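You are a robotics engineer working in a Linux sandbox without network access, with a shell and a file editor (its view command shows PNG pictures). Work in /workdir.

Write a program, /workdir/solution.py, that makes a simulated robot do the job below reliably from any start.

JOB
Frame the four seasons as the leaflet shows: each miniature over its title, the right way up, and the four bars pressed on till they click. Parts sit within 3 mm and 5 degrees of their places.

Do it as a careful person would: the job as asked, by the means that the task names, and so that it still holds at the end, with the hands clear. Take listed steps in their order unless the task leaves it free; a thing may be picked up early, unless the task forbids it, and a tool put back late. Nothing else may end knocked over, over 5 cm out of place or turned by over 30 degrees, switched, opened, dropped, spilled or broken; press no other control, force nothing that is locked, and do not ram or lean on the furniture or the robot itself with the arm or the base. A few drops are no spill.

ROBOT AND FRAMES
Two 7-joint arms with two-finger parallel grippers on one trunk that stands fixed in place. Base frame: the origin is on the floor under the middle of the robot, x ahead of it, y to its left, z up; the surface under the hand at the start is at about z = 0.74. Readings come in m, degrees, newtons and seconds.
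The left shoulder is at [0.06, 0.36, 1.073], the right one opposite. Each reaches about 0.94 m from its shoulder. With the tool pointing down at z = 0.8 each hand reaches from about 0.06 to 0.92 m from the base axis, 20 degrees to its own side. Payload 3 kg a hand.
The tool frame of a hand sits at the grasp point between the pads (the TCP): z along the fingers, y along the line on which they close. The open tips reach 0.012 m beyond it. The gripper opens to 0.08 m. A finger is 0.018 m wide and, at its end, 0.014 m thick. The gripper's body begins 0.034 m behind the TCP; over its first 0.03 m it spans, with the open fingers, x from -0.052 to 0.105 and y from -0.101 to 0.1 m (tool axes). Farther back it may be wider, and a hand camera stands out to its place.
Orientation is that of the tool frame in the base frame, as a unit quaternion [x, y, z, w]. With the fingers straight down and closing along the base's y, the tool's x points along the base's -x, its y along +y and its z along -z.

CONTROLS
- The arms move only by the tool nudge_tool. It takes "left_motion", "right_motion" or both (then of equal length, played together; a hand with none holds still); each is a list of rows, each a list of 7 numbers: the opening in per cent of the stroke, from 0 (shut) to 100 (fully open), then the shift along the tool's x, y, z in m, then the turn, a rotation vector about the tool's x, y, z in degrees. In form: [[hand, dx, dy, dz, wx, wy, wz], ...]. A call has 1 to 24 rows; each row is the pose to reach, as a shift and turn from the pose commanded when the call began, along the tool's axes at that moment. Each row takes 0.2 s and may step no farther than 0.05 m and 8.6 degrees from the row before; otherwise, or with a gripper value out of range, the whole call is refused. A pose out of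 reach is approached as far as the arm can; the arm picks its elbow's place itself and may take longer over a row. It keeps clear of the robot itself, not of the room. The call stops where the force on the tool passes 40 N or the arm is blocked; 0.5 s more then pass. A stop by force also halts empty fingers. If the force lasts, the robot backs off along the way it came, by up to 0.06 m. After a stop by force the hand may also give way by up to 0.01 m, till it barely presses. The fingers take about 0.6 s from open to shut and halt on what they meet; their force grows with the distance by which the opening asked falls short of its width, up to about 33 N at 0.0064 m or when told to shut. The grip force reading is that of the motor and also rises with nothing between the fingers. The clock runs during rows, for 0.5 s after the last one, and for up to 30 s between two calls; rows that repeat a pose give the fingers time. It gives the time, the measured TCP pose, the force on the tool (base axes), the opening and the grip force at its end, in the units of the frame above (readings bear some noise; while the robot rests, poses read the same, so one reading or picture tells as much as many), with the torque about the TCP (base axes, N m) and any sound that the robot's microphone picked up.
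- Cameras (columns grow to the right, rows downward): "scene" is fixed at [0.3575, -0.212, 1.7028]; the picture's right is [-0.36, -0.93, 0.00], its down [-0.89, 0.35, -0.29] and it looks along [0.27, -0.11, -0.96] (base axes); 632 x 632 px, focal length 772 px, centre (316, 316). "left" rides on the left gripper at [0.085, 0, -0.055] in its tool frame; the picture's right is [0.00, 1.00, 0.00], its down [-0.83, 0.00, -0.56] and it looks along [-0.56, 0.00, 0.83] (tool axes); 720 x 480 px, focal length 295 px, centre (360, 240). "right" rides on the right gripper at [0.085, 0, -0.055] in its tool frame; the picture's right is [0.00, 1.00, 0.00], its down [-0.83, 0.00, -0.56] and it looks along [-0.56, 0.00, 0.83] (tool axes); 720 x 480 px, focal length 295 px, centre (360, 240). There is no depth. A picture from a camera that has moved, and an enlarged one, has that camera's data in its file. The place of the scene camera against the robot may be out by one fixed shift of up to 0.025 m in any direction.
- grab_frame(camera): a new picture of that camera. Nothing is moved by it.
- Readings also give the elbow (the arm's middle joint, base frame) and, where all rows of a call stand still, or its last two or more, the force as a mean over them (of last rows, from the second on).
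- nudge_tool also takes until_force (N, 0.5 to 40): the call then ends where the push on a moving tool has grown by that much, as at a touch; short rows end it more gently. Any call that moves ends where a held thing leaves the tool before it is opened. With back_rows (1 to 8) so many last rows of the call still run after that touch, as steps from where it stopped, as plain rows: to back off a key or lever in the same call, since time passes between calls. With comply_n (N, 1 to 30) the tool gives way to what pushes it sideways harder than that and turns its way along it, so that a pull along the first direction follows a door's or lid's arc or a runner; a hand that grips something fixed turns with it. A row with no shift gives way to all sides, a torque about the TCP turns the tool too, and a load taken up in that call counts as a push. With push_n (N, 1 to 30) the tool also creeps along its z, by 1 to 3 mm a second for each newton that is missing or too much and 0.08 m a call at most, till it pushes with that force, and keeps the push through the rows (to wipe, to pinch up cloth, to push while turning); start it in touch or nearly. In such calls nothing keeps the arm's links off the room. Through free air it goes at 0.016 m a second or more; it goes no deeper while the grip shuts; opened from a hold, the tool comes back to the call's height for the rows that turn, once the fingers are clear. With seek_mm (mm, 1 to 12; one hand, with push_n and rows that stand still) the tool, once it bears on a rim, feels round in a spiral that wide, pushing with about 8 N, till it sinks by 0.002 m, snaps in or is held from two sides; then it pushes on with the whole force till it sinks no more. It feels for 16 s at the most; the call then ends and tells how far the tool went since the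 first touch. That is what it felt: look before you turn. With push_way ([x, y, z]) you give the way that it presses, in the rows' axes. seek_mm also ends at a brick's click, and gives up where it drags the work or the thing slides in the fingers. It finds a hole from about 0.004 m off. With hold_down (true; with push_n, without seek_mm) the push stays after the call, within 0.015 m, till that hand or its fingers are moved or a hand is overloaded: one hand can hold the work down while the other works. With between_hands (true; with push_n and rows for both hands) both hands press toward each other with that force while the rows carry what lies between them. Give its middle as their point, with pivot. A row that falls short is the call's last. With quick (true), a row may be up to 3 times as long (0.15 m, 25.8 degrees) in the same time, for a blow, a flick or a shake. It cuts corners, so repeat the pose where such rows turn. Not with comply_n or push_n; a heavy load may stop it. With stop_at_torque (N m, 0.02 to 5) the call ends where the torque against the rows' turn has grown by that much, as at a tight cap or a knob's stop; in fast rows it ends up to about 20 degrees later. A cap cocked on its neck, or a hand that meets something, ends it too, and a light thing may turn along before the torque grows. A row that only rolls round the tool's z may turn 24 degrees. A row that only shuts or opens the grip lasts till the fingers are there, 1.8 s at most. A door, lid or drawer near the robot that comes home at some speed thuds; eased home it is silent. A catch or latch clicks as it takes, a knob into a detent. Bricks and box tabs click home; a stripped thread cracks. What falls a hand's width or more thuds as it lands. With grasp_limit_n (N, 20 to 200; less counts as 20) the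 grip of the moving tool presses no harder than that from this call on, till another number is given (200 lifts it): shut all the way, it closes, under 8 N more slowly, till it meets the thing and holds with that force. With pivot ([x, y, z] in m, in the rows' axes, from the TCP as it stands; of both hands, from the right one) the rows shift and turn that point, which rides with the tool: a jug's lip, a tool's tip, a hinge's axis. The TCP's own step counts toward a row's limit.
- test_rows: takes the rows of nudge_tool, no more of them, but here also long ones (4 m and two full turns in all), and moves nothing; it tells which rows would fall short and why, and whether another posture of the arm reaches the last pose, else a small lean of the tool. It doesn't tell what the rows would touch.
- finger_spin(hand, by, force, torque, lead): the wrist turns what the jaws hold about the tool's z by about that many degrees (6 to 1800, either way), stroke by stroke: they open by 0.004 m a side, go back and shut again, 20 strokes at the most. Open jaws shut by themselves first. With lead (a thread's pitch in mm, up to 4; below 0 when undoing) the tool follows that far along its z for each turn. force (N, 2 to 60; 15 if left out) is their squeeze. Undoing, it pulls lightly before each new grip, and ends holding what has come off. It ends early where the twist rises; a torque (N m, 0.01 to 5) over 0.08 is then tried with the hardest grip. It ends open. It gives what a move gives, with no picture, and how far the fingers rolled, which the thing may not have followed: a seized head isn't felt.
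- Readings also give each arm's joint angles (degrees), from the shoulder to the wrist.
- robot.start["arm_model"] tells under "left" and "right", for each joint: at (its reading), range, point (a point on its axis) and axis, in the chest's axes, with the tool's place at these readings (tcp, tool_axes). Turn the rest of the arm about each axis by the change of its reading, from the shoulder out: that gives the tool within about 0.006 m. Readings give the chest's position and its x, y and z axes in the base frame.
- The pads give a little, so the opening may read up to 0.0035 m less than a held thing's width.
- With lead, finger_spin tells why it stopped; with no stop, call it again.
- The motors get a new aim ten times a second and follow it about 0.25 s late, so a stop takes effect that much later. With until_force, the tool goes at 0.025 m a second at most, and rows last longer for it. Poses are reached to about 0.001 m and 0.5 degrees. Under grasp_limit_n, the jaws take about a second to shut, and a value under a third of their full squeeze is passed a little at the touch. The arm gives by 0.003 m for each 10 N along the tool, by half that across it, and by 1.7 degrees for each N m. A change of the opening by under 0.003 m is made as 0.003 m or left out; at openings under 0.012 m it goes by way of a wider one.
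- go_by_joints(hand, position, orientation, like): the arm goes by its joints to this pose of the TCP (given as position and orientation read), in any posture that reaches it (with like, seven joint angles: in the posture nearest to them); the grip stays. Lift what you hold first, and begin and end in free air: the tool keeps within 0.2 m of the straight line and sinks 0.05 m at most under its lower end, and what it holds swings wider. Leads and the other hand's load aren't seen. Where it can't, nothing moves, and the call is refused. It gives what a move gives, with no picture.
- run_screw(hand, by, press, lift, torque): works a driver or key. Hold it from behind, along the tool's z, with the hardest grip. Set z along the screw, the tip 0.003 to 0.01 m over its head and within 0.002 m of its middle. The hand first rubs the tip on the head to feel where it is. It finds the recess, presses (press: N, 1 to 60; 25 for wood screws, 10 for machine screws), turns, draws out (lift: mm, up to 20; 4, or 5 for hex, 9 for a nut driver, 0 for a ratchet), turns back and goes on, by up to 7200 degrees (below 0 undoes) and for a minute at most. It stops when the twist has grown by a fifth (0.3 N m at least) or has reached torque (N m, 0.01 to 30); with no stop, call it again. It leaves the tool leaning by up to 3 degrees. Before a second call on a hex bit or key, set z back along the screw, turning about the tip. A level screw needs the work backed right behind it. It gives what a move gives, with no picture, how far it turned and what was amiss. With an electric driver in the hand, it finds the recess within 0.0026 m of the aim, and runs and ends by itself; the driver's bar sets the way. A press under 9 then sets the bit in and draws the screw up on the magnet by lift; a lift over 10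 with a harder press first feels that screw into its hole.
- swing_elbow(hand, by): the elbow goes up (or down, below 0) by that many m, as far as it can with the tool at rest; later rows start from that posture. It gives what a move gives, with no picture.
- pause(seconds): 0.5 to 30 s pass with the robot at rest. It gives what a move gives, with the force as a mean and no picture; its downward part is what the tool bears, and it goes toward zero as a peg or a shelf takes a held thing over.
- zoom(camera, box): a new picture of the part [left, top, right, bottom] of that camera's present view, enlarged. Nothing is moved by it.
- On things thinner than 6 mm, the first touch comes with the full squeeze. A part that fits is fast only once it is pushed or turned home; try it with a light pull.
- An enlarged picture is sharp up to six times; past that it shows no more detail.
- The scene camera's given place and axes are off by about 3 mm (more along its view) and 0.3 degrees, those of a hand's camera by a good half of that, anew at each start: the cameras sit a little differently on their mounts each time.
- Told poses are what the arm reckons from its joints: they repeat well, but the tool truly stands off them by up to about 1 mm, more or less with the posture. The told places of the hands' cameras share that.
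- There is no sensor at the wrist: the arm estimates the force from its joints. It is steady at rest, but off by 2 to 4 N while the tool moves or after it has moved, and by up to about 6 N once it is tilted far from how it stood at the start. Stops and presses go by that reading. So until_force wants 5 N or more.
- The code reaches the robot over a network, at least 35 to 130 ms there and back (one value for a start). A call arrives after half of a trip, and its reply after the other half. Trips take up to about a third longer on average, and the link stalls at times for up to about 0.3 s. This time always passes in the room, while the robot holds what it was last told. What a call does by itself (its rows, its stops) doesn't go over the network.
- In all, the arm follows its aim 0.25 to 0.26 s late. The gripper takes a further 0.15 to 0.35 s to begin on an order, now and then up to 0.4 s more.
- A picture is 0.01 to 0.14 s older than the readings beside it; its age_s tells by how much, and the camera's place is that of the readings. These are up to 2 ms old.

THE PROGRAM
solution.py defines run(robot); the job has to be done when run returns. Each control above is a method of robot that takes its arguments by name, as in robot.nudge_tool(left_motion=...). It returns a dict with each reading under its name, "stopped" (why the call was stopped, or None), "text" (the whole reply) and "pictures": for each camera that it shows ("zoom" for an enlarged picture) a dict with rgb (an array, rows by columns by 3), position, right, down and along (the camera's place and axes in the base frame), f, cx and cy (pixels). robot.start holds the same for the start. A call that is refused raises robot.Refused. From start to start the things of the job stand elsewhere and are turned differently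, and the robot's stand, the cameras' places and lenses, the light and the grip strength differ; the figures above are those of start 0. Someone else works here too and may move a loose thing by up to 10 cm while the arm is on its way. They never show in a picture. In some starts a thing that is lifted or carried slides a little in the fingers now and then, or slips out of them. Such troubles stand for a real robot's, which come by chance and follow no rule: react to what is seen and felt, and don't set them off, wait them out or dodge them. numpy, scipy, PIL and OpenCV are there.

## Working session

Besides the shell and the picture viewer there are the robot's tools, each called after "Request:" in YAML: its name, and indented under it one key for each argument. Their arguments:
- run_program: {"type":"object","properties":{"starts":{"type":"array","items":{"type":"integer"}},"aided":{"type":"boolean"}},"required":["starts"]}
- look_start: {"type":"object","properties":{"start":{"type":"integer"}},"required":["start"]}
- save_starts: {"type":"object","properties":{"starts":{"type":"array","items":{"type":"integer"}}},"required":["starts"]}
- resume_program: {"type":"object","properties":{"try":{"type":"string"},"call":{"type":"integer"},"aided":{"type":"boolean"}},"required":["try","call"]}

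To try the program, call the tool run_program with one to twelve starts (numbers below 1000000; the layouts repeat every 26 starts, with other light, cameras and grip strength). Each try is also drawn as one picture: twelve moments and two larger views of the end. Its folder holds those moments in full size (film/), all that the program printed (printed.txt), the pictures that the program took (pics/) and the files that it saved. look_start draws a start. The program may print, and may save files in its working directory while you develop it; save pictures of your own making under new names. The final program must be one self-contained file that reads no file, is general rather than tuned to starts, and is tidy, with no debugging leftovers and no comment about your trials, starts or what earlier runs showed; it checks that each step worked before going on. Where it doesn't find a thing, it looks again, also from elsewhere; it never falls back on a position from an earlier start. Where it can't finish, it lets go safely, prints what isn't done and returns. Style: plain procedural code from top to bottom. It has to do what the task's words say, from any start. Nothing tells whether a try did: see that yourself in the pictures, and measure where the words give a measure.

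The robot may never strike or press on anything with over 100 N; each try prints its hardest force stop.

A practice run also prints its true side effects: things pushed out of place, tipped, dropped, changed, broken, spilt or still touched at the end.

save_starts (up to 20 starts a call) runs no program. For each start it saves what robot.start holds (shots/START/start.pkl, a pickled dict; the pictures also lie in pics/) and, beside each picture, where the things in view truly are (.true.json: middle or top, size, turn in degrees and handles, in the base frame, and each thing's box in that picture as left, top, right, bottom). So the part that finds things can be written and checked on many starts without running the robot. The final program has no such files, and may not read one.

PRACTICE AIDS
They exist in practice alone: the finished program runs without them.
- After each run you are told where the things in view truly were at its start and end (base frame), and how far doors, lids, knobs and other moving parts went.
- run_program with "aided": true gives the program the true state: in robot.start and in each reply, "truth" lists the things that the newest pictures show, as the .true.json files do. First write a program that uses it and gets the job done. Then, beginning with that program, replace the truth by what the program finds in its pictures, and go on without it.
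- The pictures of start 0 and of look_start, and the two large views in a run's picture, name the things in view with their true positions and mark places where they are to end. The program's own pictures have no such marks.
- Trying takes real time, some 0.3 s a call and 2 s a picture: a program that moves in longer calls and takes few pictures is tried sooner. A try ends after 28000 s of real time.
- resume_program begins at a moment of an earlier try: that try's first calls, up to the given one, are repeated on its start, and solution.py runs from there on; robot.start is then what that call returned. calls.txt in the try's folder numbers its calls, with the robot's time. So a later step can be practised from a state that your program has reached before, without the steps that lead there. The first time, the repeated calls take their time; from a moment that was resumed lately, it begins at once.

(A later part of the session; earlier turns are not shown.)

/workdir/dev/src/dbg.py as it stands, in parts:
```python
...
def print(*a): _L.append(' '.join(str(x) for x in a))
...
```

```bash
cd /workdir; cat dev/src/p4.py dev/src/dbg.py
```

```text
# ---------------------------------------------------------------- choosing a grip

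def make_grasp(kind, side, along=0, skew=0, pitch=0, roll=0):
    """A grip: the hand's pose in the part's frame, the part's span, the opening and a cost."""
    length, width, height = SIZE[kind]
    depth = 0.009 if kind in SEASONS else 0.0095 if roll else 0.007
    pose = turn(z=side) @ shift(-along, 0, height - depth / 2) @ turn(z=skew) @ turn(y=pitch) @ turn(x=roll)
    span = length if side % 180 else width
    slant, tilt = np.radians(abs(skew)), np.radians(abs(roll))
    opening = span / np.cos(slant) + 0.022 * np.tan(slant) + depth * np.sin(tilt) + 0.010
    return Record(pose=pose @ DOWN @ shift(z=depth / 2 - TIP), span=span, opening=round(opening, 3),
                  square=not (skew or roll),
                  cost=abs(pitch) + 2 * abs(roll) + 2 * abs(skew) + 400 * abs(along) + 0.1 * (side % 180))


def upright_grasps(kind):
    """Grips that can set the part into its seat, with its near end in the camera's view."""
    if kind in SEASONS:
        choices = itertools.product((0, 90, 180, 270), (0, -0.008, 0.008))
    else:
        choices = itertools.product((0, 180), (0.032, 0.045) if kind == "long bar" else (0, 0.015, 0.03))
    return [make_grasp(kind, *choice) for choice in choices]


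def leaning_grasps(kind):
    if kind in SEASONS:
        choices = itertools.product((0, 90, 180, 270), (0, -0.01, 0.01), range(-24, 25, 6),
                                    range(-40, 41, 8), (0, -5, 5))
    else:
        choices = itertools.product((0, 180), (0, -0.02, 0.02, -0.04, 0.04), (0,),
                                    range(-30, 31, 10), range(-24, 25, 3))
    grasps = [make_grasp(kind, *choice) for choice in choices]
    return sorted((grasp for grasp in grasps if grasp.opening < STROKE + 0.005), key=lambda grasp: grasp.cost)


def grasp_room(world, pose, grasp, boxes, opening=None):
    """The room that the hand has for this grip on a part at this pose, and for its approach."""
    poses = [pose @ grasp.pose, pose @ grasp.pose @ shift(z=-APPROACH)]
    if not all(in_reach(hand) for hand in poses):
        return -1.0
    return min(room(world, hand, hand_skin(min(opening or grasp.opening, STROKE)), boxes) for hand in poses)


def direct_grasp(world, part, pose, seat):
    """The best upright grip that works both at this pose and at the seat, if there is one."""
    others = loose_boxes(world, part)
    neighbours = seated_boxes(world) if part.kind in SEASONS else []
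    rated = []
    for grasp in upright_grasps(part.kind):
        gap = min(grasp_room(world, pose, grasp, others + board_boxes(world)),
                  grasp_room(world, seat_pose(world, seat), grasp, others + neighbours, grasp.span + 0.006))
        if gap > 0.002:
            crowding = clutter_gap(world, placed(pose @ grasp.pose, hand_skin(grasp.opening)))
            rated.append((grasp.cost - 8000 * min(gap, 0.005) - 1000 * min(crowding, 0.01), grasp))
    return min(rated, key=lambda rating: rating[0])[1] if rated else None


def free_places(world, part):
    """Places on the bare table for the part, the nearest first."""
    places = []
    boxes = loose_boxes(world, part) + [block(world.board, BOARD)]
    outline = skin(block(np.eye(4), SIZE[part.kind]), 1)
    for x, y, spin in itertools.product(np.arange(world.front + 0.03, world.foot - 0.07, 0.025),
                                        np.arange(world.wall + 0.13, 0.1, 0.03), range(-180, 180, 45)):
        pose = lying(x, y, world.table, yaw_of(part.pose) + spin)
        points = placed(pose, outline)
        if points[:, 0].min() > world.front and all(gap_to(box, points).min() > 0.025 for box in boxes):
            if clutter_gap(world, points) > 0.03:
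                places.append((np.linalg.norm(pose[:2, 3] - part.pose[:2, 3]) + abs(spin) / 1500, pose))
    return [pose for _, pose in sorted(places, key=lambda place: place[0])]


def possible_grasps(world, part, boxes):
    """The grips that can take the part where it lies, each with its room; the best first."""
    rated = []
    for grasp in leaning_grasps(part.kind):
        if len(rated) >= 12 and grasp.cost > min(rating[0] for rating in rated) + 50:
            break
        gap = grasp_room(world, part.pose, grasp, boxes)
        if gap > 0.001:
            rated.append((grasp.cost - 10000 * min(gap, 0.005), gap, grasp))
    return [(gap, grasp) for _, gap, grasp in sorted(rated, key=lambda rating: rating[0])[:12]]


def detour(world, part, seat, away_from=None):
    """A grip that can take the part and a free place from which an upright grip will do, or None."""
    boxes = loose_boxes(world, part) + board_boxes(world)
    places = [place for place in free_places(world, part)
              if away_from is None or gap_to(block(place, SIZE[part.kind]), away_from[:3, 3]) > 0.10]
    for gap, grasp in possible_grasps(world, part, boxes):
        for place in places:
            if grasp_room(world, place, grasp, boxes) > min(gap, 0.003) - 0.0005:
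                if direct_grasp(world, part, place, seat):
                    return grasp, place
    return None


def next_seat(world):
    """The first free seat in the leaflet's order; of two for like bars, the nearer one."""
    free = [seat for seat in range(len(SEATS)) if seat not in world.filled]
    return min((seat for seat in free if SEATS[seat][0] == SEATS[free[0]][0]),
               key=lambda seat: seat_pose(world, seat)[0, 3])


def next_move(world, seat):
    """What to take, with which grip, and the free place that it goes to (None: into the seat)."""
    kind = SEATS[seat][0]
    parts = sorted((part for part in world.loose if part.kind == kind),
                   key=lambda part: np.linalg.norm(part.pose[:2, 3] - world.board[:2, 3]))
    if not parts:
        raise Trouble(f"no {kind} is in sight")
    for part, _ in itertools.product(parts, range(1 if kind in SEASONS else 2)):
        grasp = direct_grasp(world, part, part.pose, seat)
        if grasp:
            return part, grasp, None
        if kind not in SEASONS:
            part.pose = part.pose @ turn(z=180)
    for part in parts:
        way = detour(world, part, seat)
        if way:
            return part, *way
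    target = parts[0].pose
    for gap, part in sorted(((gap_to(block(part.pose, SIZE[part.kind]), target[:3, 3]), part)
                             for part in world.loose if part is not parts[0]), key=lambda pair: pair[0]):
        own_seat = max(seat for seat, (kind, *_) in enumerate(SEATS) if kind == part.kind)
        way = gap < 0.10 and detour(world, part, own_seat, away_from=target)
        if way:
            return part, *way
    raise Trouble(f"there is no way to take hold of the {kind}")


# ---------------------------------------------------------------- taking and setting down

def measure_loose(world, part):
    """Measures the part close up; the first close look at a miniature also learns its painting."""
    view = look_at(world, block(part.pose, SIZE[part.kind]))
    marks, boxes = part_marks(part.kind), loose_boxes(world, part) + seated_boxes(world)
    if part.kind in SEASONS:
        pose, quality = fit_face(view, world.faces.get(part.kind, part.face), part.pose, np.eye(4), LYING_FLAT,
                                 [np.zeros(6)])
        if quality > 0.55 and part.kind not in world.faces:
            pose, quality = fit(view, marks, pose, np.maximum(LYING_FLAT, 0.002), boxes, 0.002)
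            if quality > 0.55:
                world.faces[part.kind] = face_picture(view, softened(view, pose), pose)
    else:
        pose, quality = fit(view, marks, part.pose, LYING_FLAT, boxes, 0.004)
    if quality < 0.55 or np.linalg.norm((pose - part.pose)[:3, 3]) > 0.006:
        raise Trouble(f"the {part.kind} is no longer where it was")
    part.pose = pose


def check_width(world, kind, grasp):
    if not -0.005 < world.width - grasp.span < (0.003 if grasp.square else 0.012):
        raise Trouble(f"the {kind} is not between the fingers")


def measure_grip(world):
    """Finds how the held part sits in the hand by now."""
    kind = world.held.kind
    check_width(world, kind, world.grasp)
    view = look_at(world, block(world.hand @ world.grip, SIZE[kind]))
    spread = HELD_SQUARE if world.grasp.square else LYING_ANYHOW
    skews = (0,) if world.grasp.square else (0, -10, 10, -20, 20)
    if kind in SEASONS:
        starts = [(0, 0, z, 0, pitch, skew) for z in (0, 0.005) for pitch in (0, -10, 10) for skew in skews]
        frame, quality = fit_face(view, world.faces[kind], world.hand, world.grip, spread, starts)
    else:
        marks, (frame, quality) = moved_marks(world.grip, part_marks(kind)), (None, 0)
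        for x, z, pitch, skew in itertools.product((0, -0.004, 0.004), (0, 0.004), (0, -3, 3, -6, 6), skews):
            if quality < 0.93:
                start = twist((x, 0, z, skew, pitch, 0))
                pose, rating = settle(view, moved_marks(start, marks), world.hand, spread, [], 0.002)
                if rating > quality:
                    frame, quality = pose @ start, rating
    if quality < 0.7:
        raise Trouble(f"the {kind} has shifted in the fingers")
    world.grip = between(world.hand, frame) @ world.grip


def hand_for(world, pose):
    """The hand's pose that brings the held part to this pose."""
    return pose @ np.linalg.inv(world.grip)


def pick(world, part, grasp):
    set_opening(world, grasp.opening)
    travel(world, part.pose @ grasp.pose @ shift(z=-APPROACH))
    measure_loose(world, part)
    move(world, part.pose @ grasp.pose @ shift(z=-0.016))
    if touch(world, part.pose @ grasp.pose):
        raise Trouble(f"the fingers met something at the {part.kind}")
    set_opening(world, 0)
    check_width(world, part.kind, grasp)
    world.held, world.grasp, world.grip = part, grasp, between(world.hand, part.pose)
    move(world, shift(z=0.012) @ world.hand, 0.005)
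    measure_grip(world)


def let_go(world, play):
    """Opens the fingers a little and draws the hand back along them."""
    set_opening(world, world.width + play)
    world.held = None
    move(world, world.hand @ shift(z=-APPROACH))


def set_aside(world, place):
    travel(world, hand_for(world, place @ shift(z=0.02)))
    with contextlib.suppress(Trouble):
        measure_grip(world)
    move(world, hand_for(world, place @ shift(z=0.01)))
    touch(world, hand_for(world, place @ shift(z=-0.002)), 5)
    world.held.pose = place
    let_go(world, 0.012)


def recover(world):
    """After a trouble: sets down what the hand still holds and draws the hand back."""
    with contextlib.suppress(Trouble):
        set_opening(world, world.opening)
        if world.held and world.width > 0.01:
            world.held.pose = world.hand @ world.grip
            move(world, shift(z=0.012) @ world.hand, 0.005)
            grasp = Record(pose=np.linalg.inv(world.grip), opening=world.grasp.opening)
            boxes = loose_boxes(world, world.held) + board_boxes(world)
            for place in free_places(world, world.held):
                if grasp_room(world, place, grasp, boxes) > 0.001:
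                    return set_aside(world, place)
    with contextlib.suppress(Trouble):
        set_opening(world, world.opening)
        if world.held and world.width > 0.01:
            touch(world, shift(z=world.table + TIP - world.hand[2, 3]) @ world.hand, 5)
        let_go(world, 0.01)


# ---------------------------------------------------------------- seating

def seat_error(world, seat, pose):
    """The part's pose as seen from its seat; a bar may lie either way round."""
    error = between(seat_pose(world, seat), pose)
    if SEATS[seat][0] not in SEASONS and error[0, 0] < 0:
        error = error @ turn(z=180)
    return untwist(error)


def measure_board(world):
    view = look(world)
    pose, quality = fit_board(world, view, world.board, 0.004)
    if quality < 0.7:
        raise Trouble("the backboard is no longer where it was")
    world.board = pose
    return view


def line_up(world, seat, height):
    """Hovers the held part over its seat until a fresh look shows it in line."""
    for _ in range(6):
        measure_board(world)
        measure_grip(world)
        error = seat_error(world, seat, world.hand @ world.grip) - (0, 0, height, 0, 0, 0)
        print('  ERR', error * (1e3, 1e3, 1e3, 1, 1, 1))
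        if (abs(error) < (0.0012, 0.0012, 0.002, 1.5, 1, 0.8)).all():
            return
        move(world, hand_for(world, seat_pose(world, seat) @ shift(z=height)), 0.002)
    raise Trouble(f"the {world.held.kind} would not line up with its seat")


def lower(world, seat, height):
    """Brings the lined-up part down till it meets something; gives its height over the seat."""
    def over(gap):
        return hand_for(world, seat_pose(world, seat) @ shift(z=gap))

    move(world, over(height - 0.002), 0.001)
    print('  ERR', seat_error(world, seat, world.hand @ world.grip) * (1e3, 1e3, 1e3, 1, 1, 1))
    touch(world, over(-0.003))
    print('  ERR', seat_error(world, seat, world.hand @ world.grip) * (1e3, 1e3, 1e3, 1, 1, 1))
    return seat_error(world, seat, world.hand @ world.grip)[2]


def measure_seated(world, view, seat):
    """How far the part is off its seat; None if it is not there at all."""
    kind, pose = SEATS[seat][0], seat_pose(world, seat)
    if kind in SEASONS:
        pose, quality = fit_face(view, world.faces[kind], pose, np.eye(4), LYING_ANYHOW, [np.zeros(6)])
    else:
        pose, quality = fit(view, part_marks(kind), pose, (0.002, 0.002, 0.003, 0.5, 1, 1), [], 0.004)
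    return seat_error(world, seat, pose) if quality > 0.6 else None


def insert(world, seat):
    part = world.held
    height = {"long bar": 0.015, "short bar": 0.029}.get(part.kind, 0.010)
    travel(world, hand_for(world, seat_pose(world, seat) @ shift(z=0.032)))
    for _ in range(3):
        line_up(world, seat, height)
        if lower(world, seat, height) < (0.0025 if part.kind in SEASONS else 0.012):
            break
        move(world, shift(z=0.005) @ world.hand, 0.002)
    else:
        raise Trouble(f"the {part.kind} would not go into its seat")
    if part.kind not in SEASONS:
        r = send(world, [world.hand] * 10, push_n=26)
        print('  PRESS', r['right_ft_force'], seat_error(world, seat, world.hand @ world.grip) * (1e3, 1e3, 1e3, 1, 1, 1))
    part.pose = seat_pose(world, seat)
    let_go(world, 0.005)
    error = measure_seated(world, measure_board(world), seat)
    print('SEATED', None if error is None else error * (1e3, 1e3, 1e3, 1, 1, 1))
    if error is None or (abs(error) > (0.003, 0.003, 0.003, 3, 3, 3)).any():
        raise Trouble(f"the {part.kind} does not lie right in its seat")
    world.loose = [other for other in world.loose if other is not part]
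    world.filled.append(seat)


# ---------------------------------------------------------------- the job

def advance(world):
    """Seats the next part, or moves one part to where it is easier to take."""
    seat = next_seat(world)
    part, grasp, place = next_move(world, seat)
    pick(world, part, grasp)
    if place is None:
        insert(world, seat)
    else:
        set_aside(world, place)


def run(robot):
    hand, frame = pose_in(robot.start, "right"), make_view(robot.start["pictures"]["right"], [])
    world = Record(robot=robot, hand=hand, width=STROKE, opening=STROKE, held=None, grasp=None, grip=None,
                   frame=frame, lens=between(hand, frame.told), mount=np.eye(4), calibrated=False,
                   table=TABLE_HEIGHT, wall=AREA[2], foot=AREA[1], front=AREA[0], clutter=cKDTree(np.zeros((0, 2))),
                   board=None, filled=[], loose=[], faces={})
    park_left_hand(robot)
    setbacks = 0
    for _ in range(40):
        try:
            survey(world, OVERVIEWS[setbacks // 2 % len(OVERVIEWS)])
            if len(world.filled) == len(SEATS) or setbacks > 3:
                break
            if world.calibrated:
                advance(world)
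            else:
                calibrate(world)
            setbacks = 0
        except Trouble as trouble:
            print(f"Looking again: {trouble}.")
            setbacks += 1
            recover(world)


# ---- debug tail
import time as _t
_print, _L = print, []
def print(*a): _L.append(' '.join(str(x) for x in a))
np.set_printoptions(precision=2, suppress=True, linewidth=160)
_fit, _send, _look, _N, _W, _ff, _mg = fit, send, look, [0, 0], [], fit_face, measure_grip
_K = (1e3, 1e3, 1e3, 1, 1, 1)
def fit(view, marks, guess, spread, boxes, reach):
    import sys
    pose, q = _fit(view, marks, guess, spread, boxes, reach)
    who = sys._getframe(1).f_code.co_name
    d = untwist(between(guess, pose)) * _K
    if who not in ('find_parts', 'calibrate', 'fit_board') or q < 0.85: print(f'  fit {who} pic{_N[1]} q={q:.2f} d={d}')
    _N.append((_N[1], who, view.camera, pose, guess, marks.astype("f4"), boxes))
    return pose, q
def fit_face(view, face, frame, offset, spread, starts):
    import sys
    pose, q = _ff(view, face, frame, offset, spread, starts)
    who = sys._getframe(1).f_code.co_name
    if who != 'measure_grip' or q < .85: print(f'  face {who} pic{_N[1]} q={q:.2f} d={untwist(between(frame, pose)) * _K}')
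    if who != 'measure_grip': _N.append((_N[1], who, view.camera, pose @ offset, frame @ offset, part_marks('summer').astype("f4"), []))
    return pose, q
def measure_grip(world):
    g = world.grip
    try: _mg(world)
    finally:
        k = world.held.kind; v = _V[0]
        q = settle(v, part_marks(k), world.hand @ world.grip, np.full(6, 1e-6), [], .0007)[1]
        print(f'  grip {k} pic{_N[1]} edge q={q:.2f} w={world.width} d={untwist(world.grip @ np.linalg.inv(g)) * _K}')
        _N.append((_N[1], 'grip', v.camera, world.hand @ world.grip, world.hand @ g, part_marks(k).astype("f4"), []))
_V = [None]
def send(world, poses, **options):
    r = _send(world, poses, **options); _N[0] += 1
    if not _W: _W.append(world)
    _N[0] = min(_N[0] - 1, r['right_elbow'][1] - world.wall) if _N[0] != 1 else 1.5
    snd = [l for l in r['text'].split('\n') if not l.startswith(('left', 'right', 'chest', 'time'))]
    snd = [l for l in snd if not l.startswith('stopped')]
    if r['stopped'] or snd: print(f"  t={r['time_s']} {str(r['stopped'])[11:75]} {snd} F={r['right_ft_force']} w={world.width}")
    return r
_P = []
def look(world, box=None):
    v = _V[0] = _look(world, box); _N[1] += 1
    cv2.imwrite(f'v{_N[1]:03d}.jpg', v.rgb[..., ::-1].astype('u1'), [1, 95])
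    _P.append(dict(told=v.told, camera=v.camera, f=v.f, centre=v.centre, hand=world.hand, width=world.width, board=world.board, grip=world.grip,
                   held=world.held and world.held.kind, filled=list(world.filled), loose=[(p.kind, p.pose) for p in world.loose], table=world.table))
    return v
def _wrap(name, show):
    f = globals()[name]
    def g(*a, **k):
        t = _t.process_time()
        try: r = f(*a, **k)
        except Trouble as e: print(f'{name} TROUBLE {e}'); raise
        print(f'{name} [{_t.process_time() - t:.1f}s]', show(r, *a)); return r
    globals()[name] = g
_p = lambda P: f'({P[0,3]:.3f},{P[1,3]:.3f},{P[2,3]:.4f},{yaw_of(P):.0f})'
_wrap('survey', lambda r, w, *a: f'board {_p(w.board)} wall {w.wall:.3f} foot {w.foot:.3f} front {w.front:.3f} clutter {w.clutter.n} ' + ' '.join(p.kind[:3] + _p(p.pose) for p in w.loose))
_wrap('calibrate', lambda r, w: f'mount {untwist(w.mount) * (1e3, 1e3, 1e3, 1, 1, 1)} table {w.table:.4f}')
_wrap('next_move', lambda r, w, *a: f'seat {a[0]} {r[0].kind} {Rotation.from_matrix((r[1].pose @ DOWN)[:3, :3]).as_euler("ZYX", degrees=True)} place {None if r[2] is None else _p(r[2])}')
_wrap('pick', lambda r, w, p, g: f'{p.kind} w={w.width} stance {stance_of(w.hand)} grip {untwist(w.grip @ g.pose) * (1e3, 1e3, 1e3, 1, 1, 1)}')
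_run = run
def run(robot):
    import pickle, traceback
    try: _run(robot)
    except Exception: print(traceback.format_exc()[-500:])
    pickle.dump((_P, _N[2:]), open('P.pkl', 'wb')); pickle.dump(_W[0].faces, open('faces.pkl', 'wb'))
    open('log.txt', 'w').write('\n'.join(_L)); _print(*[l for l in _L if l.startswith(('Look', 'Trace', 'Not', 'The'))][-6:], sep='\n')
    _print('END filled', _W[0].filled, 'elbow', round(_N[0], 3), 'cpu', round(_t.process_time()))
```

```bash
cd /workdir; grep -n "next_move" runs/012_start10/log.txt | head -20; sed -n '/seat [45]/,$p' runs/012_start10/log.txt | cut -c1-260 | head -70
```

```text
6:next_move [0.0s] seat 0 summer [-90.   0.   0.] place None
21:next_move [0.0s] seat 1 spring [180.   0.   0.] place None
35:next_move [0.0s] seat 2 winter [180.   0.   0.] place None
50:next_move [0.0s] seat 3 autumn [180.   0.   0.] place None
65:next_move [0.0s] seat 5 long bar [180.   0.   0.] place None
81:next_move [1.2s] seat 5 long bar [ 0.  0. -9.] place (0.795,-0.374,0.7403,-180)
90:next_move [0.0s] seat 5 long bar [180.   0.   0.] place None
99:next_move TROUBLE no long bar is in sight
102:next_move TROUBLE no long bar is in sight
105:next_move TROUBLE no long bar is in sight
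next_move [0.0s] seat 5 long bar [180.   0.   0.] place None
  fit measure_loose pic41 q=0.76 d=[-0.67  0.33  0.39  0.01 -0.18 -0.03]
  grip long bar pic42 edge q=0.94 w=0.0174 d=[-0.27 -0.03  0.65 -0.11 -0.06 -0.01]
pick [0.2s] long bar w=0.0174 stance [ 0.79 -0.23  0.78 88.15  0.36  0.07] grip [ 0.05 -0.18  0.33 -0.03 -0.13  0.03]
  grip long bar pic44 edge q=1.00 w=0.0174 d=[-0.07 -0.05  0.29 -0.1  -0.16 -0.05]
  ERR [ 0.44 -1.11 16.72 -0.12  0.38 -0.05]
  grip long bar pic46 edge q=1.00 w=0.0173 d=[ 0.02 -0.02  0.17 -0.1  -0.15  0.  ]
  ERR [-0.16  0.16 -0.01  0.08  0.09 -0.22]
  ERR [-0.62 -0.13 13.09  0.08  0.05 -0.23]
  t=271.8 row 9 (right hand): the force on the tool changed by as much as  [] F=[-1.5, -0.4, 2.1] w=0.0174
  ERR [ 0.48 -0.56  1.6  -0.41 -0.11  0.25]
  t=274.4  ['heard: snap'] F=[-11.3, -3.4, 25.7] w=0.0174
  PRESS [-11.3, -3.4, 25.7] [ 0.08 -0.39 -0.9  -0.09 -0.12  0.25]
Looking again: the hand fell short of its place.
  fit find_parts pic47 q=0.77 d=[ 2.63  0.24  0.    0.   -0.    0.04]
survey [2.8s] board (0.665,-0.200,0.7403,-90) wall -0.534 foot 0.886 front 0.340 clutter 1664 lon(0.836,-0.137,0.7403,90) lon(0.579,-0.202,0.7403,-90) sho(0.679,-0.038,0.7403,3) sho(0.536,0.052,0.7403,-2)
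next_move [1.2s] seat 5 long bar [ 0.  0. -9.] place (0.795,-0.374,0.7403,-180)
  fit measure_loose pic48 q=1.00 d=[ 0.48 -0.18 -0.46  0.03 -0.05 -0.22]
  grip long bar pic49 edge q=0.99 w=0.0175 d=[ 0.01 -0.67 -1.09 -0.78  0.04  0.18]
pick [0.1s] long bar w=0.0175 stance [ 0.84 -0.14  0.78 89.89  0.09 -9.06] grip [ 0.84  0.2   0.29 -0.82 -0.11  0.01]
  grip long bar pic50 edge q=0.86 w=0.0174 d=[-4.24  0.95  3.35 16.01 -1.37  0.15]
  t=327.6 row 5 (right hand): the force on the tool changed by as much as  [] F=[-4.7, -0.6, 1.6] w=0.0174
  fit find_parts pic51 q=0.73 d=[ 3.01 -0.3   0.03 -0.    0.   -0.1 ]
  fit find_parts pic51 q=0.80 d=[-0.44 -0.07  0.01 -0.    0.    0.01]
survey [2.8s] board (0.666,-0.200,0.7403,-90) wall -0.534 foot 0.902 front 0.340 clutter 1664 lon(0.579,-0.196,0.7403,90) lon(0.790,-0.378,0.7403,1) sho(0.536,0.052,0.7403,-2) sho(0.679,-0.038,0.7403,3)
next_move [0.0s] seat 5 long bar [180.   0.   0.] place None
  fit measure_loose pic52 q=0.85 d=[ 0.32  0.05  0.64 -0.02  0.04 -0.09]
  grip long bar pic53 edge q=0.91 w=0.0174 d=[-0.87 -0.9   1.48 -0.08  0.42 -0.16]
pick [0.2s] long bar w=0.0174 stance [  0.82  -0.38   0.78 180.88  -0.15   0.23] grip [-0.4  -0.13  1.22  0.24  0.6   0.08]
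  grip long bar pic55 edge q=0.99 w=0.0173 d=[ 0.45 -0.07 -0.25 -0.09 -0.51 -0.07]
  ERR [ 0.45 -1.38 18.73 -0.28  0.46 -0.04]
Looking again: the hand fell short of its place.
  t=380.8 row 1 (right hand): the force on the tool changed by as much as  [] F=[-0.3, -0.5, 0.4] w=0.0174
survey [2.7s] board (0.666,-0.200,0.7403,-90) wall -0.534 foot 0.902 front 0.344 clutter 1780 sho(0.537,0.051,0.7403,-2) sho(0.679,-0.038,0.7403,3)
next_move TROUBLE no long bar is in sight
Looking again: no long bar is in sight.
survey [2.8s] board (0.666,-0.200,0.7403,-90) wall -0.534 foot 0.896 front 0.286 clutter 1714 sho(0.679,-0.038,0.7403,3) sho(0.537,0.051,0.7403,-2)
next_move TROUBLE no long bar is in sight
Looking again: no long bar is in sight.
survey [2.7s] board (0.666,-0.200,0.7403,-90) wall -0.534 foot 0.896 front 0.286 clutter 1707 sho(0.679,-0.038,0.7403,3) sho(0.537,0.051,0.7403,-2)
next_move TROUBLE no long bar is in sight
Looking again: no long bar is in sight.
survey [2.5s] board (0.665,-0.200,0.7403,-90) wall -0.534 foot 0.902 front 0.460 clutter 2511 sho(0.680,-0.038,0.7403,3)
```

```bash
cd /workdir; sed -n '/seat [45]/,$p' runs/012_start12/log.txt | cut -c1-260 | head -90
```

```text
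next_move [0.0s] seat 5 long bar [0. 0. 0.] place None
  fit measure_loose pic41 q=0.76 d=[-0.81  0.26  0.61 -0.01  0.02  0.  ]
  grip long bar pic42 edge q=0.98 w=0.0171 d=[ 0.36 -0.12  1.08  0.2   0.24  0.09]
pick [0.2s] long bar w=0.0171 stance [ 0.76 -0.2   0.78 90.5   0.05 -0.01] grip [ 1.03 -0.32  1.32  0.22  0.25  0.11]
  grip long bar pic44 edge q=0.98 w=0.0171 d=[ 3.5   0.07  0.59 -0.05 -0.39  0.14]
  ERR [-3.06  0.33 16.11  0.25 -0.14  0.07]
  grip long bar pic46 edge q=0.93 w=0.0171 d=[ 1.32 -0.03 -0.34  0.13  0.39  0.  ]
  ERR [-1.85 -0.27  0.68  0.15  0.28  0.15]
  grip long bar pic48 edge q=0.85 w=0.0171 d=[ 4.37 -0.01  0.37  0.01  0.    0.04]
  ERR [-4.13 -0.49 -0.62 -0.16  0.02 -0.09]
  grip long bar pic50 edge q=0.79 w=0.0171 d=[ 3.96  0.03 -0.17  0.04  0.09  0.02]
  ERR [-4.22  0.08  0.44 -0.2   0.1  -0.08]
  fit fit_board pic51 q=0.76 d=[ 0.44  0.57 -0.03 -0.01 -0.02 -0.12]
  grip long bar pic52 edge q=0.82 w=0.0171 d=[ 3.94  0.03 -0.08  0.04 -0.05  0.01]
  ERR [-4.   -0.56 -0.17  0.27  0.08  0.02]
  fit fit_board pic53 q=0.79 d=[ 0.04  0.06 -0.01  0.03 -0.06 -0.16]
  grip long bar pic54 edge q=0.83 w=0.0171 d=[ 3.95  0.02 -0.05  0.07  0.05  0.  ]
  ERR [-3.51 -0.42  0.08 -0.41 -0.23  0.21]
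Looking again: the long bar would not line up with its seat.
  grip long bar pic55 edge q=0.92 w=0.0171 d=[ 3.97  0.05  0.72 -0.06 -0.14  0.05]
survey [2.9s] board (0.591,-0.178,0.7404,-5) wall -0.534 foot 0.840 front 0.346 clutter 1733 lon(0.623,-0.317,0.7404,-6) lon(0.803,-0.212,0.7404,-90) sho(0.652,0.047,0.7404,-9) sho(0.564,-0.020,0.7404,13)
next_move [0.0s] seat 5 long bar [0. 0. 0.] place None
  fit measure_loose pic57 q=0.77 d=[ 0.5   0.55  0.02 -0.01  0.21  0.03]
  grip long bar pic58 edge q=0.96 w=0.0174 d=[ 0.27 -0.41  0.28  0.15  0.72  0.06]
pick [0.2s] long bar w=0.0174 stance [ 0.59 -0.31  0.78 -5.92  0.16 -0.05] grip [-0.18 -0.33  0.51  0.15  0.82 -0.11]
  grip long bar pic60 edge q=0.98 w=0.0174 d=[-0.17  0.04  0.73 -0.08 -1.06  0.04]
  ERR [-0.15 -0.51 16.79  0.29 -0.94 -0.05]
  grip long bar pic62 edge q=0.95 w=0.0174 d=[ 0.08 -0.03 -0.17  0.09  0.46  0.07]
  ERR [-0.53 -0.87  0.43 -0.2   0.14 -0.14]
  ERR [ 0.42  0.09 13.28 -0.27  0.17  0.34]
  t=328.3 row 7 (right hand): the force on the tool changed by as much as  [] F=[0.0, -0.2, -0.4] w=0.0174
  ERR [-0.06 -0.43  6.37  0.19  0.2  -0.23]
  t=330.9  ['heard: snap'] F=[-9.8, -1.1, 25.6] w=0.0174
  PRESS [-9.8, -1.1, 25.6] [-0.26 -0.23 -1.11  0.31 -0.03 -0.12]
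Looking again: the hand fell short of its place.
  fit fit_board pic63 q=0.85 d=[ 0.62  0.04  0.74 -0.01  0.02 -1.32]
  fit find_parts pic63 q=0.70 d=[-2.3   0.1  -0.01  0.   -0.    0.  ]
survey [2.8s] board (0.591,-0.178,0.7404,-5) wall -0.534 foot 0.840 front 0.244 clutter 1794 lon(0.583,-0.267,0.7404,-6) lon(0.803,-0.213,0.7404,-90) sho(0.651,0.046,0.7404,-9) sho(0.564,-0.020,0.7404,13)
next_move [1.3s] seat 5 long bar [ 0.  0. 24.] place (0.574,-0.314,0.7404,-6)
  fit measure_loose pic64 q=0.24 d=[ 1.83  3.08  0.02  0.   -0.    0.02]
pick TROUBLE the long bar is no longer where it was
Looking again: the long bar is no longer where it was.
  fit find_parts pic65 q=0.80 d=[ 3.18  0.06 -0.01  0.   -0.   -0.01]
survey [2.9s] board (0.591,-0.178,0.7404,-5) wall -0.534 foot 0.840 front 0.244 clutter 1784 lon(0.803,-0.212,0.7404,-90) lon(0.589,-0.267,0.7404,-6) sho(0.564,-0.020,0.7404,13) sho(0.652,0.046,0.7404,-9)
next_move [1.3s] seat 5 long bar [ 0.  0. 24.] place (0.599,-0.314,0.7404,-6)
  fit measure_loose pic66 q=0.21 d=[ 0.76 -0.11  0.   -0.   -0.   -0.08]
pick TROUBLE the long bar is no longer where it was
Looking again: the long bar is no longer where it was.
  fit find_parts pic67 q=0.73 d=[ 3.35  0.08 -0.07  0.    0.    0.23]
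survey [2.4s] board (0.592,-0.177,0.7404,-5) wall -0.534 foot 0.840 front 0.464 clutter 733 lon(0.587,-0.264,0.7404,-6) lon(0.804,-0.212,0.7404,90) sho(0.653,0.047,0.7404,-9) sho(0.565,-0.019,0.7404,13)
```

```bash
cd /workdir; ls runs/012_start10 | head -30; grep -n "push_n" runs/012_start10/calls.txt | cut -c1-300; awk -F: '{print}' runs/012_start10/calls.txt | sed -n '1,5p' | cut -c1-400; n=$(grep -n "push_n" runs/012_start10/calls.txt | head -1 | cut -d: -f1); sed -n "$((n-4)),$((n+6))p" runs/012_start10/calls.txt | cut -c1-400
```

```text
P.pkl
calls.txt
faces.pkl
film
film.png
log.txt
pics
printed.txt
solution.py
v001.jpg
v002.jpg
v003.jpg
v004.jpg
v005.jpg
v006.jpg
v007.jpg
v008.jpg
v009.jpg
v010.jpg
v011.jpg
v012.jpg
v013.jpg
v014.jpg
v015.jpg
v016.jpg
v017.jpg
v018.jpg
v019.jpg
v020.jpg
v021.jpg
1 2.4 s nudge_tool
2 3.8 s nudge_tool
3 7.0 s nudge_tool
4 9.1 s go_by_joints
5 10.1 s nudge_toolsed: invalid option -- '4'
Usage: sed [OPTION]... {script-only-if-no-other-script} [input-file]...

  -n, --quiet, --silent
                 suppress automatic printing of pattern space
      --debug
                 annotate program execution
  -e script, --expression=script
                 add the script to the commands to be executed
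  -f script-file, --file=script-file
                 add the contents of script-file to the commands to be executed
  --follow-symlinks
                 follow symlinks when processing in place
  -i[SUFFIX], --in-place[=SUFFIX]
                 edit files in place (makes backup if SUFFIX supplied)
  -l N, --line-length=N
                 specify the desired line-wrap length for the 'l' command
  --posix
                 disable all GNU extensions.
  -E, -r, --regexp-extended
                 use extended regular expressions in the script
                 (for portability use POSIX -E).
  -s, --separate
                 consider files as separate rather than as a single,
                 continuous long stream.
      --sandbox
                 operate in sandbox mode (disable e/r/w commands).
  -u, --unbuffered
                 load minimal amounts of data from the input files and flush
                 the output buffers more often
  -z, --null-data
                 separate lines by NUL characters
      --help     display this help and exit
      --version  output version information and exit

If no -e, --expression, -f, or --file option is given, then the first
non-option argument is taken as the sed script to interpret.  All
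remaining arguments are names of input files; if no input files are
specified, then the standard input is read.

GNU sed home page: <https://www.gnu.org/software/sed/>.
General help using GNU software: <https://www.gnu.org/gethelp/>.
```

```bash
cd /workdir; awk '$2>262 && $2<290' runs/012_start10/calls.txt; echo; awk '$2>320 && $2<345' runs/012_start12/calls.txt; cat runs/012_start10/printed.txt
```

```text
132 263.7 s nudge_tool
133 263.8 s grab_frame
134 264.0 s zoom
135 267.2 s nudge_tool
136 267.3 s grab_frame
137 267.5 s zoom
138 269.4 s nudge_tool
139 271.8 s nudge_tool
140 274.4 s nudge_tool
141 277.0 s nudge_tool
142 279.2 s nudge_tool
143 280.7 s nudge_tool
144 282.1 s nudge_tool
145 283.7 s nudge_tool
146 285.9 s nudge_tool
147 288.1 s nudge_tool

172 320.7 s nudge_tool
173 320.7 s grab_frame
174 320.9 s zoom
175 324.1 s nudge_tool
176 324.2 s grab_frame
177 324.3 s zoom
178 326.4 s nudge_tool
179 328.3 s nudge_tool
180 330.9 s nudge_tool
181 333.5 s nudge_tool
182 335.9 s nudge_tool
183 337.3 s nudge_tool
184 338.7 s nudge_tool
185 340.5 s nudge_tool
186 342.9 s nudge_tool
187 344.9 s nudge_tool
Looking again: the hand fell short of its place.
Looking again: the hand fell short of its place.
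Looking again: no long bar is in sight.
Looking again: no long bar is in sight.
Looking again: no long bar is in sight.
END filled [0, 1, 2, 3] elbow 0.117 cpu 52
```

```bash
cd /workdir; cp solution.py dev/last_debug.py; cat > solution.py <<'EOF'
import numpy as np
def show(tag, r):
    print(tag, r['time_s'], r['right_position'], r['right_ft_force'], r['right_ft_torque'], r['right_gripper_width'], r['stopped'], [l for l in r['text'].split('\n') if not l.startswith(('left','right','chest','time','stopped'))])
def run(robot):
    show('start', robot.start)
    z=[0,0,0,0,0,0]
    show('still', robot.nudge_tool(right_motion=[[0]+z]*3))
    show('push', robot.nudge_tool(right_motion=[[0]+z]*10, push_n=26))
    show('still', robot.nudge_tool(right_motion=[[0]+z]*3))
    show('still', robot.nudge_tool(right_motion=[[0]+z]*3))
    show('open', robot.nudge_tool(right_motion=[[28]+z]*4))
    show('still', robot.nudge_tool(right_motion=[[28]+z]*3))
    show('up', robot.nudge_tool(right_motion=[[28,0,0,-0.01*k,0,0,0] for k in (1,2,3,4,4,4,4)]))
    show('still', robot.nudge_tool(right_motion=[[28]+z]*3))
EOF
```

```text
(no output)
```

Request:
resume_program:
  try: "012_start10"
  call: 139

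```text
start 10: the program ran to its end; ended at 285 s after 8 calls; force stops 0; side effects: none; picture: runs/013_start10/film.png
truly, at the start (base frame, m): frame backboard middle [0.665, -0.2, 0.752], turned -90.0 degrees; autumn miniature middle [0.451, -0.276, 0.748], turned -178.0 degrees; winter miniature middle [0.65, -0.384, 0.748], turned -157.0 degrees; spring miniature middle [0.756, -0.413, 0.748], turned -110.0 degrees; summer miniature middle [0.836, -0.372, 0.748], turned 94.0 degrees; long frame bar middle [0.794, -0.202, 0.752], turned -92.0 degrees; short frame bar middle [0.679, -0.038, 0.752], turned -87.0 degrees; long frame bar middle [0.836, -0.137, 0.752], turned -90.0 degrees; short frame bar middle [0.536, 0.051, 0.752], turned 88.0 degrees; rinsing grid middle [0.615, 0.112, 0.767], turned 90.0 degrees; yellow rinsing cup middle [0.615, 0.195, 0.762], turned 90.0 degrees; rinsing grid middle [0.703, 0.112, 0.767], turned 90.0 degrees; blue rinsing cup middle [0.703, 0.195, 0.762], turned 90.0 degrees; rinsing grid middle [0.791, 0.112, 0.767], turned 90.0 degrees; red rinsing cup middle [0.791, 0.195, 0.762], turned 90.0 degrees; brush washer base middle [0.675, 0.35, 0.758], turned -90.0 degrees
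truly, at the end (base frame, m): frame backboard middle [0.666, -0.2, 0.752], turned -90.0 degrees; autumn miniature middle [0.633, -0.157, 0.762], turned -90.0 degrees; winter miniature middle [0.633, -0.243, 0.762], turned -90.0 degrees; spring miniature middle [0.705, -0.157, 0.762], turned -90.0 degrees; summer miniature middle [0.705, -0.243, 0.762], turned -89.0 degrees; long frame bar middle [0.578, -0.2, 0.766], turned -90.0 degrees; short frame bar middle [0.679, -0.038, 0.752], turned -87.0 degrees; long frame bar middle [0.836, -0.137, 0.752], turned -90.0 degrees; short frame bar middle [0.536, 0.051, 0.752], turned 88.0 degrees; rinsing grid middle [0.615, 0.112, 0.767], turned 90.0 degrees; rinsing grid middle [0.703, 0.112, 0.767], turned 90.0 degrees; frame leaflet middle [0.98, -0.231, 0.873], turned -91.0 degrees; rinsing grid middle [0.791, 0.112, 0.767], turned 90.0 degrees; yellow rinsing cup middle [0.615, 0.195, 0.762], turned 90.0 degrees; brush washer base middle [0.675, 0.35, 0.758], turned -90.0 degrees; red ringed brush middle [0.67, 0.483, 0.761], turned -90.0 degrees
start 271.8 [0.5778, -0.2321, 0.7854] [-1.5, -0.4, 2.1] [-0.1, -0.2, 0.28] 0.0174 stopped in row 9 (right hand): the force on the tool changed by as much as was asked; the commanded pose now lies on the row's line, as far along as the tool got []
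still 273.0 [0.5778, -0.232, 0.7854] [-1.3, -0.2, 1.9] [-0.12, -0.21, 0.3] 0.0173 None []
push 275.6 [0.5777, -0.2319, 0.7834] [-9.4, -2.2, 25.4] [-0.14, 0.1, 0.23] 0.0174 None ['heard: snap']
still 276.9 [0.5777, -0.2319, 0.7834] [-9.3, -2.1, 25.2] [-0.12, 0.09, 0.19] 0.0174 None []
still 278.1 [0.5777, -0.2319, 0.7834] [-9.2, -2.2, 25.3] [-0.17, 0.09, 0.25] 0.0174 None []
open 280.7 [0.5777, -0.2319, 0.7834] [-0.4, 1.0, 1.1] [-0.14, 0.02, 0.16] 0.0224 None []
still 281.9 [0.5777, -0.2319, 0.7834] [-0.4, 1.0, 1.1] [-0.14, 0.01, 0.16] 0.0224 None []
up 283.9 [0.5782, -0.232, 0.8131] [-1.4, -1.0, -0.2] [-0.21, -0.09, 0.08] 0.0224 None []
still 285.1 [0.5782, -0.232, 0.8131] [-1.5, -0.9, -0.2] [-0.22, -0.1, 0.08] 0.0224 None []
```

```bash
cd /workdir; cat > solution.py <<'EOF'
import numpy as np
def show(tag, r):
    print(tag, r['time_s'], r['right_position'], r['right_ft_force'], r['right_gripper_width'], str(r['stopped'])[:20], [l for l in r['text'].split('\n') if not l.startswith(('left','right','chest','time','stopped'))])
def run(robot):
    show('start', robot.start)
    z=[0,0,0,0,0,0]
    for f in (8, 12, 16, 20, 24, 28):
        show('until %d' % f, robot.nudge_tool(right_motion=[[0,0,0,0.001*k,0,0,0] for k in range(1,21)], until_force=f))
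    show('still', robot.nudge_tool(right_motion=[[0]+z]*3))
    show('open', robot.nudge_tool(right_motion=[[28]+z]*4))
    show('up', robot.nudge_tool(right_motion=[[28,0,0,-0.01*k,0,0,0] for k in (1,2,3,4,4,4,4)]))
EOF
```

```text
(no output)
```

Request:
resume_program:
  try: "012_start12"
  call: 179

```text
start 12: the program ran to its end; ended at 348 s after 9 calls; force stops 0; side effects: none; picture: runs/014_start12/film.png
truly, at the start (base frame, m): frame backboard middle [0.59, -0.176, 0.752], turned -5.0 degrees; autumn miniature middle [0.464, -0.393, 0.748], turned 149.0 degrees; winter miniature middle [0.583, -0.377, 0.748], turned -64.0 degrees; spring miniature middle [0.681, -0.382, 0.748], turned -65.0 degrees; summer miniature middle [0.771, -0.388, 0.748], turned 82.0 degrees; long frame bar middle [0.763, -0.164, 0.752], turned -89.0 degrees; short frame bar middle [0.562, -0.019, 0.752], turned -77.0 degrees; long frame bar middle [0.803, -0.21, 0.752], turned -90.0 degrees; short frame bar middle [0.65, 0.048, 0.752], turned 81.0 degrees; rinsing grid middle [0.565, 0.112, 0.767], turned 90.0 degrees; yellow rinsing cup middle [0.565, 0.195, 0.762], turned 90.0 degrees; rinsing grid middle [0.653, 0.112, 0.767], turned 90.0 degrees; blue rinsing cup middle [0.653, 0.195, 0.762], turned 90.0 degrees; rinsing grid middle [0.741, 0.112, 0.767], turned 90.0 degrees; red rinsing cup middle [0.741, 0.195, 0.762], turned 90.0 degrees; brush washer base middle [0.625, 0.35, 0.758], turned -90.0 degrees
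truly, at the end (base frame, m): frame backboard middle [0.59, -0.176, 0.752], turned -5.0 degrees; autumn miniature middle [0.544, -0.205, 0.762], turned -5.0 degrees; winter miniature middle [0.63, -0.213, 0.762], turned -5.0 degrees; spring miniature middle [0.551, -0.134, 0.762], turned -5.0 degrees; summer miniature middle [0.636, -0.142, 0.762], turned -5.0 degrees; long frame bar middle [0.582, -0.264, 0.766], turned 175.0 degrees; short frame bar middle [0.562, -0.019, 0.752], turned -77.0 degrees; long frame bar middle [0.803, -0.21, 0.752], turned -90.0 degrees; short frame bar middle [0.65, 0.048, 0.752], turned 81.0 degrees; rinsing grid middle [0.565, 0.112, 0.767], turned 90.0 degrees; frame leaflet middle [0.934, -0.193, 0.873], turned -88.0 degrees; rinsing grid middle [0.653, 0.112, 0.767], turned 90.0 degrees; yellow rinsing cup middle [0.565, 0.195, 0.762], turned 90.0 degrees; brush washer base middle [0.625, 0.35, 0.758], turned -90.0 degrees; red ringed brush middle [0.62, 0.483, 0.761], turned -90.0 degrees; yellow ringed brush middle [0.62, 0.514, 0.761], turned -90.0 degrees
start 328.3 [0.5512, -0.2611, 0.7907] [0.0, -0.2, -0.4] 0.0174 stopped in row 7 (ri []
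until 8 331.0 [0.5514, -0.2608, 0.7847] [-0.5, 0.0, 0.7] 0.0174 stopped in row 11 (r []
until 12 333.0 [0.5514, -0.2609, 0.7847] [-0.2, -0.3, 1.6] 0.0174 stopped in row 7 (ri []
until 16 335.1 [0.5513, -0.2608, 0.7846] [-0.3, 0.6, 3.1] 0.0174 stopped in row 8 (ri []
until 20 337.6 [0.5513, -0.2609, 0.7846] [0.0, 0.0, 3.1] 0.0174 stopped in row 10 (r []
until 24 340.3 [0.5512, -0.261, 0.7836] [1.4, 0.4, 2.3] 0.0174 stopped in row 11 (r ['heard: snap']
until 28 343.4 [0.551, -0.2612, 0.7827] [-0.9, -0.9, 1.2] 0.0174 stopped in row 13 (r []
still 344.6 [0.551, -0.2612, 0.7827] [-1.6, -0.3, 0.1] 0.0174 None []
open 346.2 [0.5522, -0.2603, 0.7828] [-0.4, -0.3, 0.8] 0.0222 None []
up 348.1 [0.551, -0.2606, 0.8227] [-0.4, 1.1, 0.9] 0.0222 None []
```

```bash
cd /workdir; cp dev/last_debug.py solution.py; cat dev/ov.py; python dev/ov.py 012_start12 41 42 44 46 48 50
```

```text
import sys,pickle,glob
exec(''.join(open(f'/workdir/dev/src/p{k}.py').read() for k in (1,2,3,4)))
np.set_printoptions(precision=2,suppress=True,linewidth=160)
def load(run):
    d=glob.glob(f'/workdir/runs/{run}*')[0]; return d,*pickle.load(open(d+'/P.pkl','rb'))
def view_of(d,P,n):
    p=P[n-1]; rgb=cv2.imread(f'{d}/v{n:03d}.jpg')[...,::-1]
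    v=make_view(dict(rgb=rgb,position=p['told'][:3,3],right=p['told'][:3,0],down=p['told'][:3,1],along=p['told'][:3,2],f=p['f'],cx=p['centre'][0],cy=p['centre'][1]),hand_boxes(p['hand'],p['width']))
    v.camera=p['camera']; return v,p
def draw(im,v,marks,pose,boxes,k=1):
    e=find_edges(v,marks,pose,boxes,.0007)
    if not len(e[0]): return
    m=misses(v,v.camera,pose,e); pixel=np.linalg.norm(v.camera[:3,3]-pose[:3,3])/v.f
    for q,mm,st in zip(project(v,v.camera,placed(pose,e[0][:,:3])),m,e[3]):
        c=(0,255,0) if abs(mm)<max(.0004/pixel,.8) and st>2 else (0,255,255) if abs(mm)<max(.0004/pixel,.8) else (0,0,255)
        cv2.circle(im,(int((q[0]-.5)*16),int((q[1]-.5)*16)),20,c,-1,cv2.LINE_AA,4)
if __name__=='__main__':
    d,P,F=load(sys.argv[1]); ims=[]
    for n in map(int,sys.argv[2:]):
        v,p=view_of(d,P,n); im=v.rgb[...,::-1].astype('u1').copy()
        for k,who,cam,pose,guess,*rest in F:
            if k==n and rest: draw(im,v,rest[0],pose,rest[1])
        cv2.putText(im,str(n),(5,25),0,.8,(255,255,255),2); ims.append(im)
    if len(ims)%2: ims.append(ims[0]*0)
    cv2.imwrite('/workdir/dev/a.png',np.vstack([np.hstack(ims[k:k+2]) for k in range(0,len(ims),2)]))
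```

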